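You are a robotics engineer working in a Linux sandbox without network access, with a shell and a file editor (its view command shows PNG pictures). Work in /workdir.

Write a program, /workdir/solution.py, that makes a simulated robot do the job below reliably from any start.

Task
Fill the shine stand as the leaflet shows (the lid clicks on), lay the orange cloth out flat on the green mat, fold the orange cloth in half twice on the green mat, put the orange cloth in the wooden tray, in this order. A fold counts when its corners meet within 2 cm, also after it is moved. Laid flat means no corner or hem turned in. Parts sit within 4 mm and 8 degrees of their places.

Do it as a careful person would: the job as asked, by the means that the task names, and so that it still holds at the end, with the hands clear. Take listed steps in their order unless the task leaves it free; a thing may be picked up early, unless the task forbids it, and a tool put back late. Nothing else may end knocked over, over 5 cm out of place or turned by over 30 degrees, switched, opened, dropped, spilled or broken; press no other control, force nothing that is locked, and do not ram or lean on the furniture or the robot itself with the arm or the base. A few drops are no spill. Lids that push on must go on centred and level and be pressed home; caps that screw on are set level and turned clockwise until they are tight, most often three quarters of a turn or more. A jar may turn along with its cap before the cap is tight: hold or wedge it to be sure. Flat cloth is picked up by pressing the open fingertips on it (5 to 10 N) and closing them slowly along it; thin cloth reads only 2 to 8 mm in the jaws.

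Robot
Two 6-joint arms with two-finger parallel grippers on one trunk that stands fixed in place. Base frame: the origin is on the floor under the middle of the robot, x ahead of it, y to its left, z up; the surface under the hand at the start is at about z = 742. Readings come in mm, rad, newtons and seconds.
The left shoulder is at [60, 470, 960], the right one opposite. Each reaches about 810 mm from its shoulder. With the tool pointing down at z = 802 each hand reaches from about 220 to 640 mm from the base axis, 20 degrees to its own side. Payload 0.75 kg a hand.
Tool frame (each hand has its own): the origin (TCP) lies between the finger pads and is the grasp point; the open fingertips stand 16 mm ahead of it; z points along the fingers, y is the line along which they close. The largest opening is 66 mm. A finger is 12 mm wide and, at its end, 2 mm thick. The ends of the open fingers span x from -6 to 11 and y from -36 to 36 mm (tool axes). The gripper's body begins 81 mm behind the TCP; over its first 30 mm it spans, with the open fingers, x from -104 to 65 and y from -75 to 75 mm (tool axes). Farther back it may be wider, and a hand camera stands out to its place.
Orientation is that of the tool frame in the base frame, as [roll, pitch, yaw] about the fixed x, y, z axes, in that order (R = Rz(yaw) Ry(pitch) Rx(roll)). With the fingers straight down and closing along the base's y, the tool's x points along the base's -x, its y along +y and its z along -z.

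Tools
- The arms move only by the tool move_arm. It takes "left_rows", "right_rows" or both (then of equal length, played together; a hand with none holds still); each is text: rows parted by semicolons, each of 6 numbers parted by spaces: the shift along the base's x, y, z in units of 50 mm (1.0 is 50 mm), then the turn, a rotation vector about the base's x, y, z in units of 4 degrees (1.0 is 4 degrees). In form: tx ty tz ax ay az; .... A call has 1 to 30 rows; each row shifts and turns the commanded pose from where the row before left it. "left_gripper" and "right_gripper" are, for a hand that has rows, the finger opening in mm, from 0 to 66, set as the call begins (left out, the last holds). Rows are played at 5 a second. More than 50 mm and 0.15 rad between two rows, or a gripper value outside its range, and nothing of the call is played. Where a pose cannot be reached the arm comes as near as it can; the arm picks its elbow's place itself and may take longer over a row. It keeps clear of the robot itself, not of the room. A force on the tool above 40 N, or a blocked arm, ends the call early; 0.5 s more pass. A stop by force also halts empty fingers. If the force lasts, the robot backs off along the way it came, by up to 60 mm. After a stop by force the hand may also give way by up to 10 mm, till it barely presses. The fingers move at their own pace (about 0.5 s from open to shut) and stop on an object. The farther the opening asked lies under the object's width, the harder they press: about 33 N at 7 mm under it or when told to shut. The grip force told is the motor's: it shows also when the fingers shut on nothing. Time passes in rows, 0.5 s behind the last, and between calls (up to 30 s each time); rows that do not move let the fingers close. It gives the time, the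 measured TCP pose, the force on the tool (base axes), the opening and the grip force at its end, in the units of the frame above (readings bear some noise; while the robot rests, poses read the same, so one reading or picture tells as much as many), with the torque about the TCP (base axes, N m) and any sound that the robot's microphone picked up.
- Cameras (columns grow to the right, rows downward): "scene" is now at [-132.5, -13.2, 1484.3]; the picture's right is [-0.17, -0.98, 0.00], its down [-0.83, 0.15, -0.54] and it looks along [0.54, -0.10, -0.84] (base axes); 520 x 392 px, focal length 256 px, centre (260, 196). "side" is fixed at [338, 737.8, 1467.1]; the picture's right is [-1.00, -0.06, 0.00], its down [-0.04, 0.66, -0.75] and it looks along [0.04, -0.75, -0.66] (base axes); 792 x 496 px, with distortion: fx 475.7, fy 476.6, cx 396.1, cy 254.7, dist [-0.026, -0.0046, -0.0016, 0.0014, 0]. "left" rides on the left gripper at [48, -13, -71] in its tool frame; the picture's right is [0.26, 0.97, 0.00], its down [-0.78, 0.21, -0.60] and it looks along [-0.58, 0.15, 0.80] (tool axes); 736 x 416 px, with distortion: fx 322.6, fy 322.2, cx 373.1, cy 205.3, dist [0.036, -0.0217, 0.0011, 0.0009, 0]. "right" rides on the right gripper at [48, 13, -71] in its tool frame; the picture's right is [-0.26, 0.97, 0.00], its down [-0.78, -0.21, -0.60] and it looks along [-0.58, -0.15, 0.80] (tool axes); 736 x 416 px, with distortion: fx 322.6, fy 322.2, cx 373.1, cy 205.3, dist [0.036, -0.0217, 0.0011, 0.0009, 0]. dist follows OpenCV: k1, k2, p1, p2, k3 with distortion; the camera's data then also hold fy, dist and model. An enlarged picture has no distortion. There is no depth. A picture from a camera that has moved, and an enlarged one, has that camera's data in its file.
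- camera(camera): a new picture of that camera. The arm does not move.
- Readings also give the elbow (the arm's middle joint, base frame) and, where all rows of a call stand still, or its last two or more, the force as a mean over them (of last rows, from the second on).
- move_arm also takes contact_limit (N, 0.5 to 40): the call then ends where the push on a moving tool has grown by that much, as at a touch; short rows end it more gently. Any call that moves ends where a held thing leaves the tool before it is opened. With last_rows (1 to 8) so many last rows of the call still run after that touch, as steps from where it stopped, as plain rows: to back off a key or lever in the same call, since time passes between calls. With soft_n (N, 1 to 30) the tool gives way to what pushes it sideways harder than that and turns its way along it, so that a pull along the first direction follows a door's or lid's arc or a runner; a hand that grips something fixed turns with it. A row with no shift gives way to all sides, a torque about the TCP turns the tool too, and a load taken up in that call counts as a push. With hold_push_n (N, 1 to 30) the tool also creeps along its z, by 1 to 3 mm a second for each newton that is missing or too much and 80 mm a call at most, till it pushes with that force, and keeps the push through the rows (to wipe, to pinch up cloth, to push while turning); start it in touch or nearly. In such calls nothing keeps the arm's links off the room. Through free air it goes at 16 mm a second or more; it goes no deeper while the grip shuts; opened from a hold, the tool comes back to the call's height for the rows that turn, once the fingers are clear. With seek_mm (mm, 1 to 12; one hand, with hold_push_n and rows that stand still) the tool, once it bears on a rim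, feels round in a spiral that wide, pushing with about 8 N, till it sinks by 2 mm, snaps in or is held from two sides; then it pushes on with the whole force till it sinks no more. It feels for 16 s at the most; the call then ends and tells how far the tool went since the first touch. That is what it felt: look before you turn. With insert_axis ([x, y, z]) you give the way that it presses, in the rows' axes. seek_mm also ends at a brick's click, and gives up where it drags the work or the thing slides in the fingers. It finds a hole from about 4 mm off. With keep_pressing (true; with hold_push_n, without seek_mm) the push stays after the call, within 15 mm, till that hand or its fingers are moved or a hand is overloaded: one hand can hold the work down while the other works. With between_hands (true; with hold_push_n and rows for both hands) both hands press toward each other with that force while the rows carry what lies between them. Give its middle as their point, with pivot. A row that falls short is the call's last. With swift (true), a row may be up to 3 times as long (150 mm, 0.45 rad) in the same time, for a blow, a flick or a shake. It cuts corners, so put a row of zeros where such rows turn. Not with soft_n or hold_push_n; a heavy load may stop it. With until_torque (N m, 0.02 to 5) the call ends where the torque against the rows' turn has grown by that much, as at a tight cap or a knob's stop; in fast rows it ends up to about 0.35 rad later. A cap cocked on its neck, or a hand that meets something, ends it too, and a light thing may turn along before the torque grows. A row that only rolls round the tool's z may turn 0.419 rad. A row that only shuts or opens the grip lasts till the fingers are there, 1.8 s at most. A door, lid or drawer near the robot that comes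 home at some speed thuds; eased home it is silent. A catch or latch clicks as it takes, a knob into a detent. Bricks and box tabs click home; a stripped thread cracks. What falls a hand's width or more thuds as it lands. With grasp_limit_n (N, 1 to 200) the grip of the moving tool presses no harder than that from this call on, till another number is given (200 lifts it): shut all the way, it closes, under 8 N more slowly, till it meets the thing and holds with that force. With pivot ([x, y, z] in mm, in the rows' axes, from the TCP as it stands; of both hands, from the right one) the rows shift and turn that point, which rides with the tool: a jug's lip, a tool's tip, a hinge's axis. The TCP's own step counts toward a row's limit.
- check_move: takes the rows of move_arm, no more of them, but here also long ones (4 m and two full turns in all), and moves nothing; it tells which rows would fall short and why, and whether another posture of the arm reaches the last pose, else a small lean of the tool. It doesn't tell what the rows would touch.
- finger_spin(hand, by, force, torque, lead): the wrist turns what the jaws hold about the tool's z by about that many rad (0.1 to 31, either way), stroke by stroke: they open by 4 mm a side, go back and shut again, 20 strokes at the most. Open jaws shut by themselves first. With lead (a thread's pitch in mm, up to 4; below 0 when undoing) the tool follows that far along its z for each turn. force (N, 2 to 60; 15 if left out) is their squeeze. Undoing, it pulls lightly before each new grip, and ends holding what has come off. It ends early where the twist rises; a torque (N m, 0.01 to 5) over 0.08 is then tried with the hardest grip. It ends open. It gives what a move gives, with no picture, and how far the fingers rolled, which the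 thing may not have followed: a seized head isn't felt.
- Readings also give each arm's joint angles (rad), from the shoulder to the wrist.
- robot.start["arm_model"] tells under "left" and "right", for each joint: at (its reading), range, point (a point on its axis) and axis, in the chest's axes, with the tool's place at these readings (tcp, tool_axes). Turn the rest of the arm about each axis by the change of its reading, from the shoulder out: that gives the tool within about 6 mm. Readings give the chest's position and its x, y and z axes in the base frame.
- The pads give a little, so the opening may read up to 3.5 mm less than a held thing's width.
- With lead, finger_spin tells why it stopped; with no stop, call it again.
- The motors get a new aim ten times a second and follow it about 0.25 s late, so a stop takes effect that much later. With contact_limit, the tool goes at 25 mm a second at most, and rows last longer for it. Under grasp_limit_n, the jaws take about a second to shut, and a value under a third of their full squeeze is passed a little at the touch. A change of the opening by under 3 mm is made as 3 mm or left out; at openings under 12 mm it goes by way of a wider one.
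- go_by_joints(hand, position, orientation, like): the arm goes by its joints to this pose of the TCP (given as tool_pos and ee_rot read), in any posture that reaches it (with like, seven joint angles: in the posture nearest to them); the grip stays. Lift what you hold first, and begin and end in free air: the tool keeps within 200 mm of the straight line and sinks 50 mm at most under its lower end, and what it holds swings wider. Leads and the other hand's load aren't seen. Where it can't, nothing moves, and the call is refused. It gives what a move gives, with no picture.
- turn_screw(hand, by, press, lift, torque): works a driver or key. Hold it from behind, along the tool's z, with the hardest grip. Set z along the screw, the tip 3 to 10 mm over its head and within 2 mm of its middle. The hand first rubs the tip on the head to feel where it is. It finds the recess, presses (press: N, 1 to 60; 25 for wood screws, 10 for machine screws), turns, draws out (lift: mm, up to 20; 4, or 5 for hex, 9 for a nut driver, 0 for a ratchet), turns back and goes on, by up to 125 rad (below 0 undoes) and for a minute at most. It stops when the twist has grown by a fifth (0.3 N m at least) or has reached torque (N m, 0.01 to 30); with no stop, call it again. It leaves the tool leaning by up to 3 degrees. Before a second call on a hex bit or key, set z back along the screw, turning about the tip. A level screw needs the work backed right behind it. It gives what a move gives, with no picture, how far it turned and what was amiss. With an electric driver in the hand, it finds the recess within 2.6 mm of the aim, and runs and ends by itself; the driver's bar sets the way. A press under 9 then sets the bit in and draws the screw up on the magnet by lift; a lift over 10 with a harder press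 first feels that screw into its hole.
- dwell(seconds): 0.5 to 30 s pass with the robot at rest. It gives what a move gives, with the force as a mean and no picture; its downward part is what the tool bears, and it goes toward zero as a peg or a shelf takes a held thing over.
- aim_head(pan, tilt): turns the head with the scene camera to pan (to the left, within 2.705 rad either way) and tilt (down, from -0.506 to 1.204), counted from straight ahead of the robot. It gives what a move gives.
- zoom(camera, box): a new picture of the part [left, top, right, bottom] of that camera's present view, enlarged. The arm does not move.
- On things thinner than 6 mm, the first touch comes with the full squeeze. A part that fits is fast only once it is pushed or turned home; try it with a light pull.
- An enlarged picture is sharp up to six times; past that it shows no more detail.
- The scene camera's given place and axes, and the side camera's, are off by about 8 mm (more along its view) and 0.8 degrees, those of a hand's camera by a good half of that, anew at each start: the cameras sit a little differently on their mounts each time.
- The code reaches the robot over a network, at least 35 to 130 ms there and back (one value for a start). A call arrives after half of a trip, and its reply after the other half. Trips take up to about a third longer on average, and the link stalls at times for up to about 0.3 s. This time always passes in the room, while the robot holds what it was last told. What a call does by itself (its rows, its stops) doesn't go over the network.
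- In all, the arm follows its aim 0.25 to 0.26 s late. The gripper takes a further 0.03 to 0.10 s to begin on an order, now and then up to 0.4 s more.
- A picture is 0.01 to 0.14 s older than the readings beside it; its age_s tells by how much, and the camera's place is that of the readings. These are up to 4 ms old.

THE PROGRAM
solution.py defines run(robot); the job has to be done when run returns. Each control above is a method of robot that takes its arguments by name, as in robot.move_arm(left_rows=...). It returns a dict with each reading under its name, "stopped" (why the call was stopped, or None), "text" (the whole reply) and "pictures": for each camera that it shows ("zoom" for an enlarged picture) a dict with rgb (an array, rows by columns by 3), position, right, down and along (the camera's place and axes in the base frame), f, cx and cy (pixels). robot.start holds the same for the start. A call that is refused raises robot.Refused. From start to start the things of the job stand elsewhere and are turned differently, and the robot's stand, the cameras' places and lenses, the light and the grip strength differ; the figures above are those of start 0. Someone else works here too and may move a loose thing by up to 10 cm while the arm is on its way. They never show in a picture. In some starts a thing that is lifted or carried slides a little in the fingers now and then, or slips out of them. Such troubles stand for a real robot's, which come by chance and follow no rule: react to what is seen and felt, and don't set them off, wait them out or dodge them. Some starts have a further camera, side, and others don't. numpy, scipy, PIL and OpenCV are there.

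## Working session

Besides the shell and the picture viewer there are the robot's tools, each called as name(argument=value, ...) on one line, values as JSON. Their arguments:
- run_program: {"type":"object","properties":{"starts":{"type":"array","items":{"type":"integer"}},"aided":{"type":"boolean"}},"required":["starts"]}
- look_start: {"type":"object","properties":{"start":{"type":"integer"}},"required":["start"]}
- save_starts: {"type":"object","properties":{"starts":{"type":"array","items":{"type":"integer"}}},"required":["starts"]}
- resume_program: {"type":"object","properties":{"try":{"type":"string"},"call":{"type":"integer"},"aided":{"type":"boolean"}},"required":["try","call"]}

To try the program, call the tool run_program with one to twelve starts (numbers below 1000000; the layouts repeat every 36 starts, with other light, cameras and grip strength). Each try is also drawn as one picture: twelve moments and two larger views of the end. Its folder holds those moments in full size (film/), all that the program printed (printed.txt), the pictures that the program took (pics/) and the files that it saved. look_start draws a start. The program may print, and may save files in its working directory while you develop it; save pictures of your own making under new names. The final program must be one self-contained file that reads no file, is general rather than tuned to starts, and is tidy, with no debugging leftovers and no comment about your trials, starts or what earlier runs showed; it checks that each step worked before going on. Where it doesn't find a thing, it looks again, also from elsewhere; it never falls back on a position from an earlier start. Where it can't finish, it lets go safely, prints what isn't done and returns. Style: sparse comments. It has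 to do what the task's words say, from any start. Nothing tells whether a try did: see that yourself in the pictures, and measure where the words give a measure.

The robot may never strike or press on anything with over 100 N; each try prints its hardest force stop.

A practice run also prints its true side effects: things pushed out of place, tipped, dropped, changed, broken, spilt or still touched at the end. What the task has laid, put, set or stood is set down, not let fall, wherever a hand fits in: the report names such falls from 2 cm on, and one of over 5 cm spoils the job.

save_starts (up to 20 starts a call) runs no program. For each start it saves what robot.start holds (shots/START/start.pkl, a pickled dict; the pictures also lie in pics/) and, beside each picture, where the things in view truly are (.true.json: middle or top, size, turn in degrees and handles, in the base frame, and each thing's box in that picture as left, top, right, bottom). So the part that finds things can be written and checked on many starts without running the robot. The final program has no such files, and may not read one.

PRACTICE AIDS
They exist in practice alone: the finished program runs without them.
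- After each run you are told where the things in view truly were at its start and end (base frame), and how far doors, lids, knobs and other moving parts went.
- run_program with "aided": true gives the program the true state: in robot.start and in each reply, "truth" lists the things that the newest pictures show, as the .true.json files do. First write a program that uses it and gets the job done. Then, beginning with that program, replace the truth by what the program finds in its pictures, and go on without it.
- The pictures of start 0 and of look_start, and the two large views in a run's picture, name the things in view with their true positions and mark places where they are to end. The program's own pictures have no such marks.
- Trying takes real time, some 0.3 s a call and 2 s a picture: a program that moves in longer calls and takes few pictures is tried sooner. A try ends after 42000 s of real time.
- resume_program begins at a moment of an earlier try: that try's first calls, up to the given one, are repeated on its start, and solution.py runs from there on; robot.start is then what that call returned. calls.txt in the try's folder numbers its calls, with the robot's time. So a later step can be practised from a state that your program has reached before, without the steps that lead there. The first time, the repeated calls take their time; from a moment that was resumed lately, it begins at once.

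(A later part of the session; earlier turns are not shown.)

View /workdir/tmp/v.png

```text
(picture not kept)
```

```bash
cd /workdir && wc -l src/*.py && cat solution.py && cat src/core.py
```

```text
   216 src/calib.py
    53 src/clear.py
   192 src/cloth.py
   112 src/clothvis.py
   489 src/core.py
   109 src/devlib.py
   105 src/exp.py
    36 src/exp2.py
    82 src/exp3.py
    34 src/exp4.py
    53 src/exp5.py
    58 src/exp6.py
    41 src/exp7.py
    63 src/exp8.py
   309 src/fill.py
    40 src/pair.py
   186 src/things.py
  2178 total
import sys; sys.path.insert(0,'/workdir/src')
from exp8 import *
def run(robot):
    n=start_no(); P.update(dy=-13,sweep=20,roll=-4)
    try:
        f,s=first(robot)
        flip2(f,s,'pin' if n in (3,9,11) else 'stroke')
    except Trouble as e: log('TROUBLE',e)
import copy

import cv2
import numpy as np
from scipy import ndimage
from scipy.optimize import least_squares
from scipy.spatial.transform import Rotation

# ---------------------------------------------------------------- geometry (mm, rad)

UP = np.array([0.0, 0.0, 1.0])
TOOL_DOWN = np.diag([-1.0, 1.0, -1.0])
POSE_SCALE = np.array([1, 1, 1, 0.003, 0.003, 0.003])
MAT_Z = 742.0
TABLE_Z = MAT_Z - 2


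def rot(vector):
    return cv2.Rodrigues(np.asarray(vector, float))[0]


def rotvec(matrix):
    return Rotation.from_matrix(matrix).as_rotvec()


def rot_y(angle):
    c, s = np.cos(angle), np.sin(angle)
    return np.array([[c, 0, s], [0, 1, 0], [-s, 0, c]])


def rot_z(angle):
    c, s = np.cos(angle), np.sin(angle)
    return np.array([[c, -s, 0], [s, c, 0], [0, 0, 1]])


def norm(vector):
    return np.linalg.norm(vector, axis=-1)


def unit(vector):
    vector = np.asarray(vector, float)
    return vector / (norm(vector)[..., None] + 1e-12)


def wrap(angle, period=2 * np.pi):
    return (angle + period / 2) % period - period / 2


def heading(vector):
    return np.arctan2(vector[1], vector[0])


def towards(angle):
    return np.array([np.cos(angle), np.sin(angle), 0.0])


def at_height(point, z):
    return np.array([point[0], point[1], z], float)


def meet_level(origin, rays, z):
    return origin + rays * ((z - origin[2]) / np.minimum(rays[..., 2], -0.02))[..., None]


def segment(a, b, count):
    """Points along a line, and its direction at each."""
    a, b = np.array(a, float), np.array(b, float)
    steps = (np.arange(count)[:, None] + 0.5) / count
    return a + steps * (b - a), np.tile(unit(b - a), (count, 1))


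def join(curves):
    return [np.concatenate(column) for column in zip(*curves)]


def rectangle(centre, half_x, half_y, count, trim=0.0):
    signs = np.array([[1, 1, 0], [-1, 1, 0], [-1, -1, 0], [1, -1, 0]])
    corners = centre + signs * [half_x, half_y, 0]
    return join(segment(a + trim * unit(b - a), b - trim * unit(b - a), count)
                for a, b in zip(corners, np.roll(corners, -1, 0)))


def circle(centre, radius, count):
    a = np.arange(count) * 2 * np.pi / count
    return (centre + radius * np.c_[np.cos(a), np.sin(a), 0 * a],
            np.c_[-np.sin(a), np.cos(a), 0 * a])


def box_distance(points, half, radius):
    """Signed distance in the plane from a rectangle that is grown by radius."""
    out = np.abs(points[..., :2]) - half
    return norm(np.maximum(out, 0)) + np.minimum(out.max(-1), 0) - radius


class Pose:
    def __init__(self, position, axes=None):
        self.p = np.array(position, float)
        self.R = np.eye(3) if axes is None else axes

    def __matmul__(self, other):
        return Pose(self.apply(other.p), self.R @ other.R)

    def apply(self, points):
        return np.asarray(points, float) @ self.R.T + self.p

    def local(self, points):
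        return (np.asarray(points, float) - self.p) @ self.R

    def inverse(self):
        return Pose(-self.p @ self.R, self.R.T)

    def shifted(self, shift):
        return Pose(self.p + shift, self.R)

    def moved(self, twist):
        return Pose(self.p + twist[:3], rot(twist[3:6]) @ self.R)

    def twist_to(self, other):
        return np.r_[other.p - self.p, rotvec(other.R @ self.R.T)]

    @property
    def yaw(self):
        return heading(self.R[:, 1]) - np.pi / 2


class Trouble(Exception):
    """A step that could not be done."""


# ---------------------------------------------------------------- pictures

class View:
    """A picture with the camera that took it."""

    def __init__(self, picture):
        self.rgb = picture["rgb"]
        u, _, v = np.linalg.svd(np.c_[picture["right"], picture["down"], picture["along"]])
        self.pose = Pose(picture["position"], u @ v)
        self.focal = np.array([picture["f"], picture.get("fy", picture["f"])])
        self.centre = np.array([picture["cx"], picture["cy"]]) - 0.5
        self.dist = np.array(picture.get("dist", np.zeros(5)), float)
        self.size = np.array(self.rgb.shape[1::-1])
        self.hidden = np.zeros(self.rgb.shape[:2], np.uint8)

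    def placed(self, pose):
        view = copy.copy(self)
        view.pose = pose
        return view

    def moved(self, twist):
        return self.placed(self.pose.moved(twist))

    def project(self, points):
        local = self.pose.local(points)
        depth = np.maximum(local[..., 2], 1e-3)
        x, y = local[..., 0] / depth, local[..., 1] / depth
        if self.dist.any():
            k1, k2, p1, p2, k3 = self.dist
            r = np.minimum(x * x + y * y, 2.2)
            gain = 1 + r * (k1 + r * (k2 + r * k3))
            a, b = np.clip(x, -2, 2), np.clip(y, -2, 2)
            x = x * gain + 2 * p1 * a * b + p2 * (r + 2 * a * a)
            y = y * gain + p1 * (r + 2 * b * b) + 2 * p2 * a * b
        return np.stack([x, y], -1) * self.focal + self.centre

    def rays(self, pixels):
        flat = (np.asarray(pixels, float) - self.centre) / self.focal
        if self.dist.any():
            flat = cv2.undistortPoints(flat.reshape(-1, 1, 2), np.eye(3), self.dist).reshape(flat.shape)
        return np.concatenate([flat, np.ones(flat.shape[:-1] + (1,))], -1) @ self.pose.R.T

    def on_level(self, pixels, z):
        return meet_level(self.pose.p, self.rays(pixels), z)

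    def inside(self, pixels, margin=0):
        return ((pixels >= margin) & (pixels <= self.size - 1 - margin)).all(-1)

    def scale(self, points):
        """Pixels to the millimetre."""
        return self.focal[0] / np.maximum(self.pose.local(points)[..., 2], 1.0)

    def across(self, points, tangents):
        """Pixels of points on a curve, and the curve's normals in the picture."""
        pixels = self.project(points)
        along = unit(self.project(points + 0.2 * tangents) - pixels)
        return pixels, np.c_[-along[:, 1], along[:, 0]]


def sample(image, pixels):
    shape = pixels.shape[:-1]
    grid = np.clip(pixels, -9999, 9999).reshape(-1, shape[-1], 2).astype(np.float32)
    values = cv2.remap(image, grid[..., 0], grid[..., 1], cv2.INTER_LINEAR, borderMode=cv2.BORDER_REPLICATE)
    return values.reshape(shape + image.shape[2:])


def blur(image, sigma):
    return cv2.GaussianBlur(image.astype(np.float32), (0, 0), sigma)


def disc(radius):
    return cv2.getStructuringElement(cv2.MORPH_ELLIPSE, (2 * int(radius) + 1,) * 2)


def profiles(image, pixels, normals, offsets, spread=(0,)):
    """The image across a curve at each of its pixels, averaged a little along it."""
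    along = np.c_[normals[:, 1], -normals[:, 0]][:, None]
    lines = pixels[:, None] + offsets[:, None] * normals[:, None]
    return np.mean([sample(image, lines + step * along) for step in spread], 0)


def peaks(scores, offsets):
    """Offset and height of the highest peak in each row."""
    best = np.clip(scores.argmax(1), 1, len(offsets) - 2)
    a, b, c = (scores[np.arange(len(scores)), best + k] for k in (-1, 0, 1))
    part = np.clip(0.5 * (a - c) / np.minimum(a - 2 * b + c, -1e-9), -1, 1)
    return offsets[best] + part * (offsets[1] - offsets[0]), np.where((b >= a) & (b >= c), b, 0)


def greenness(rgb):
    smooth = blur(rgb, 0.7) + 6
    red, green, blue = np.moveaxis(smooth, -1, 0)
    return (green - red - 2 * np.maximum(blue - 1.15 * green, 0)) / (green + red)


def largest_blob(mask):
    count, labels, stats, _ = cv2.connectedComponentsWithStats(mask.astype(np.uint8))
    if count < 2:
        return np.zeros(mask.shape, np.uint8)
    return (labels == 1 + stats[1:, cv2.CC_STAT_AREA].argmax()).astype(np.uint8)


def outline(mask):
    contours = cv2.findContours(mask.astype(np.uint8), cv2.RETR_EXTERNAL, cv2.CHAIN_APPROX_NONE)[0]
    return max(contours, key=cv2.contourArea)[:, 0].astype(float)


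def solve(residuals, start, scale, **options):
    """Robust least squares with steps sized by scale."""
    scale = np.asarray(scale, float)

    def jacobian(x):
        here = residuals(x)
        return np.array([(residuals(x + step) - here) / step.sum() for step in np.diag(scale * 0.1)]).T

    options = {"loss": "soft_l1", "max_nfev": 25, "xtol": 1e-4, "ftol": 1e-5, **options}
    return least_squares(residuals, start, jacobian, x_scale=scale, **options)


# ---------------------------------------------------------------- arms

UPPER_ARM, ELBOW_OFFSET, FOREARM, HAND = 305.85, 0.196, 300.0, 200.0
STIFFNESS = np.array([300e3, 300e3, 220e3, 100e3, 100e3, 30e3])  # N mm / rad
FINGERTIP = np.array([3.0, 0.0, 16.0])
# Calibration: joint zeros, camera shift and turn on its mount, shift of the shoulder.
CALIBRATION_SPREAD = np.array([0.025, 0.01, 0.01, 0.05, 0.04, 0.05, 4, 4, 4, 0.008, 0.008, 0.008, 14, 14, 2.5])


class Arm:
    def __init__(self, side, start):
        self.side = side
        model = start["arm_model"][side]
        self.shoulder = np.round(np.add(model["point"][1], start["chest position"]))
        self.sense = np.sign(model["axis"][0][2])
        self.limits = np.delete(model["range"], 2, 0)
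        self.calibration = np.zeros(15)
        # How far each joint's command has to lead it while it turns backward, and forward.
        self.lead = np.array([[-3, -26, -23, -4, -5, -8], [3, -4, 0, 4, 5, 8]]) / 1000
        self.drift = np.zeros(6)
        self.push = np.zeros(3)
        self.read(start)
        self.mount_as_read = self.reading.inverse() @ View(start["pictures"][side]).pose
        self.command = self.reading
        self.aim = self.pose

    def read(self, reply):
        axes = Rotation.from_euler("xyz", reply[self.side + "_ee_rot"]).as_matrix()
        self.reading = Pose(reply[self.side + "_tool_pos"], axes)
        self.joints = self.inverse(self.reading, np.delete(reply[self.side + "_joint angles"], 2))
        self.opening = reply[self.side + "_opening"]
        self.force = np.array(reply.get(self.side + "_mean force", reply[self.side + "_force"]))

    def chain(self, q):
        """Tool pose, and a point and the direction of each joint's axis."""
        waist = rot_z(self.sense * q[0])
        elbow = self.shoulder + waist @ rot_y(q[1] + ELBOW_OFFSET) @ UP * UPPER_ARM
        forearm = waist @ rot_y(q[1] + q[2]) @ rot_z(self.sense * q[3])
        wrist = elbow + forearm[:, 2] * FOREARM
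        axes = forearm @ rot_y(q[4]) @ rot_z(self.sense * q[5])
        points = [self.shoulder, self.shoulder, elbow, wrist, wrist, wrist]
        directions = [self.sense * UP, waist[:, 1], waist[:, 1], self.sense * forearm[:, 2],
                      forearm[:, 1], self.sense * axes[:, 2]]
        return Pose(wrist + axes[:, 2] * HAND, axes), np.array(points), np.array(directions)

    def forward(self, q):
        return self.chain(q)[0]

    def inverse(self, pose, near=None):
        wrist = pose.p - pose.R[:, 2] * HAND - self.shoulder
        span = min(norm(wrist), UPPER_ARM + FOREARM - 0.01)
        lift = np.arccos((span ** 2 + UPPER_ARM ** 2 - FOREARM ** 2) / (2 * span * UPPER_ARM))
        bend = np.arccos((span ** 2 - UPPER_ARM ** 2 - FOREARM ** 2) / (2 * UPPER_ARM * FOREARM))
        q0 = heading(wrist)
        q1 = np.arctan2(norm(wrist[:2]), wrist[2]) - lift - ELBOW_OFFSET
        q2 = bend + ELBOW_OFFSET
        m = (rot_z(q0) @ rot_y(q1 + q2)).T @ pose.R
        q3, q4, q5 = heading(m[:, 2]), np.arccos(np.clip(m[2, 2], -1, 1)), np.arctan2(m[2, 1], -m[2, 0])
        if near is not None and near[4] < 0:
            q3, q4, q5 = wrap(q3 + np.pi), -q4, wrap(q5 + np.pi)
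        return np.array([self.sense * q0, q1, q2, self.sense * q3, q4, self.sense * q5])

    def true_pose(self, q, calibration):
        return self.forward(q + calibration[:6]).shifted(calibration[12:])

    def mount(self, calibration):
        return self.mount_as_read.moved(calibration[6:12])

    def camera(self, q, calibration):
        return self.true_pose(q, calibration) @ self.mount(calibration)

    @property
    def pose(self):
        return self.true_pose(self.joints, self.calibration)

    def joints_for(self, pose):
        return self.inverse(pose.shifted(-self.calibration[12:])) - self.calibration[:6]

    def reaches(self, pose, margin=12.0):
        wrist = pose.p - pose.R[:, 2] * HAND - self.calibration[12:]
        return norm(wrist - self.shoulder) < UPPER_ARM + FOREARM - margin

    def overreach(self, wrists, ways):
        """By about how many mm the wrist's places, with the tool along ways, lie beyond easy reach."""
        wrists = wrists - self.shoulder - self.calibration[12:]
        span, out = norm(wrists), unit(wrists * [1, 1, 0])
        lift = np.arccos(np.minimum(span / (UPPER_ARM + FOREARM), 1))
        pitch = np.arccos(wrists[..., 2] / span)
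        forearm = out * np.sin(pitch + lift)[..., None] + UP * np.cos(pitch + lift)[..., None]
        bend = np.arccos(np.clip((forearm * ways).sum(-1), -1, 1))
        return np.max([0 * span, span - UPPER_ARM - FOREARM + 14, 200 * (0.2 - bend),
                       150 * (pitch - lift - ELBOW_OFFSET - self.calibration[1] - self.limits[1, 1] + 0.04)], 0)

    def can_take(self, pose):
        q = self.joints_for(pose)
        return (self.reaches(pose) and q[4] > 0.25
                and (q > self.limits[:, 0] + 0.08).all() and (q < self.limits[:, 1] - 0.08).all())

    def outward(self, point):
        return heading(np.asarray(point) - self.shoulder)

    def tool(self, point, yaw, lean=0.0):
        """The tool at point, turned by yaw, its fingers leaning away from the shoulder."""
        out = self.outward(point)
        return Pose(point, rot_z(out) @ rot_y(-lean) @ rot_z(yaw - out) @ TOOL_DOWN)

    @property
    def home(self):
        return self.tool(self.shoulder + [230, 0, 70], 0.0)

    def easy_tool(self, point, yaw, lean=0.0):
        """Like tool, but leaning further where the arm would not reach."""
        while lean < 1.5 and not self.reaches(self.tool(point, yaw, lean), 25):
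            lean += 0.03
        return self.tool(point, yaw, lean)

    def give(self, pose):
        """How far each joint yields to a force at the tool."""
        _, points, directions = self.chain(self.joints_for(pose))
        return np.cross(directions, pose.p - points) / STIFFNESS[:, None]

    def straining(self, pose, force):
        """The pose to aim at so as to push with force while held at pose."""
        return self.true_pose(self.joints_for(pose) + self.give(pose) @ force, self.calibration)

    def row(self, pose, push):
        """The next row, allowing for the sag, friction and give of the joints."""
        q, levers = self.joints_for(pose), self.give(pose)
        change = q - self.joints_for(self.aim) + levers @ (push - self.push)
        self.drift = np.clip(self.drift + change / 0.0015, -1, 1)
        backward, forward = self.lead[0] - [0, 0.02 * (np.sin(q[1]) - 0.2), 0, 0, 0, 0], self.lead[1]
        lead = backward + (forward - backward) * (self.drift + 1) / 2
        twist = self.command.twist_to(self.forward(q + lead + levers @ push))
        twist /= max(1, norm(twist[:3]) / 49.5, norm(twist[3:]) / 0.148)
        self.command, self.aim, self.push = self.command.moved(twist), pose, push
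        return " ".join("%.5f" % v for v in np.r_[twist[:3] / 50, np.degrees(twist[3:]) / 4])

    def learn(self):
        """Adapts the leads to what a move in free air fell short by."""
        miss = np.clip(self.joints_for(self.aim) - self.joints, -0.008, 0.008)
        self.lead += 0.45 * miss * np.array([self.drift < -0.7, self.drift > 0.7])

    def restart(self, command):
        self.aim, self.command, self.push, self.drift = self.pose, command, np.zeros(3), np.zeros(6)

    def line(self, start, goal, count):
        """Poses along a straight line; the tool turns the way that the wrist allows."""
        def split(pose):
            swing = np.cross(-UP, pose.R[:, 2])
            swing = unit(swing) * np.arccos(np.clip(-pose.R[2, 2], -1, 1))
            out = self.outward(pose.p)
            return np.r_[pose.p, swing, out + wrap(Pose(pose.p, rot(-swing) @ pose.R).yaw - out)]

        a, b = split(start), split(goal)
        count = max(count, int(np.ceil(norm((b - a)[3:]) / 0.125)))
        return [Pose(v[:3], rot(v[3:6]) @ rot_z(v[6]) @ TOOL_DOWN) for v in np.linspace(a, b, count + 1)[1:]]


class Rig:
    """The robot, in a frame in which the mat lies level."""

    def __init__(self, robot):
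        self.robot = robot
        self.left, self.right = self.arms = [Arm(side, robot.start) for side in ("left", "right")]
        self.head = None
        self.reply = robot.start
        self.snaps = 0

    def take(self, reply):
        self.reply = reply
        self.snaps += any(line.startswith("heard") and ("snap" in line or "click" in line)
                          for line in reply["text"].splitlines())
        for arm in self.arms:
            arm.read(reply)
        return reply

    def play(self, paths, grip=None, push=None, free=True, **options):
        """Plays equally long lists of poses; each hand's push (N) goes over to push on the way."""
        count = len(next(iter(paths.values())))
        pushes = {arm: np.linspace(arm.push, np.zeros(3) if push is None else push, count + 1)[1:] for arm in paths}
        for first in range(0, count, 30):
            call = dict(options)
            for arm, poses in paths.items():
                rows = map(arm.row, poses[first:first + 30], pushes[arm][first:first + 30])
                call[arm.side + "_rows"] = ";".join(rows)
                if grip is not None:
                    call[arm.side + "_gripper"] = float(grip)
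            reply = self.take(self.robot.move_arm(**call))
            if reply["stopped"] or "out of reach" in reply["text"]:
                for arm in paths:
                    self.jump(arm, arm.pose.shifted(2 * UP))
                return False
        if free and push is None:
            for arm in paths:
                arm.learn()
        return True

    def move(self, routes, step=40.0, rows=1, rest=0, **options):
        """Moves each hand through its list of poses in straight lines, step mm a row."""
        paths = {arm: [arm.aim] for arm in routes}
        for goals in zip(*routes.values()):
            legs = [(arm, paths[arm][-1], goal) for arm, goal in zip(routes, goals)]
            count = max(len(arm.line(a, b, max(rows, int(np.ceil(norm(b.p - a.p) / step))))) for arm, a, b in legs)
            for arm, a, b in legs:
                paths[arm] += arm.line(a, b, count)
        return self.play({arm: path[1:] + path[-1:] * rest for arm, path in paths.items()}, **options)

    def settle(self, goals, tolerance=1.0, tries=4):
        """Corrects the hands in free air until they are at their goals."""
        for _ in range(tries):
            off = [arm for arm, goal in goals.items()
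                   if norm(arm.pose.twist_to(goal) * [1, 1, 0.5, 50, 50, 20]) > tolerance]
            if not off:
                break
            for arm in off:
                arm.aim, arm.drift = arm.pose, np.zeros(6)
            self.move({arm: [goals[arm]] for arm in off}, step=10, rest=1)

    def jump(self, arm, pose):
        """An absolute move, after which the commanded pose is known."""
        q = arm.joints_for(pose) + arm.lead.mean(0)
        command = arm.forward(q)
        try:
            done = not self.take(self.robot.go_by_joints(
                hand=arm.side, position=command.p.tolist(), like=np.insert(q, 2, 0).tolist(),
                orientation=Rotation.from_matrix(command.R).as_euler("xyz").tolist()))["stopped"]
        except self.robot.Refused:
            done = False
        arm.restart(command if done else arm.reading)
        return done

    def park(self, *arms):
        self.move({arm: [arm.home] for arm in arms or self.arms})

    def head_view(self, point, radius):
        """An enlarged picture from the head that reaches radius mm to each side of point."""
        size = self.head.size
        half = np.minimum(radius * self.head.scale(point) * size / size[0], size / 2)
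        centre = np.clip(self.head.project(point), half, size - half)
        box = [float(v) for v in np.r_[centre - half, centre + half]]
        return View(self.robot.zoom(camera="scene", box=box)["pictures"]["zoom"]).placed(self.head.pose)
```

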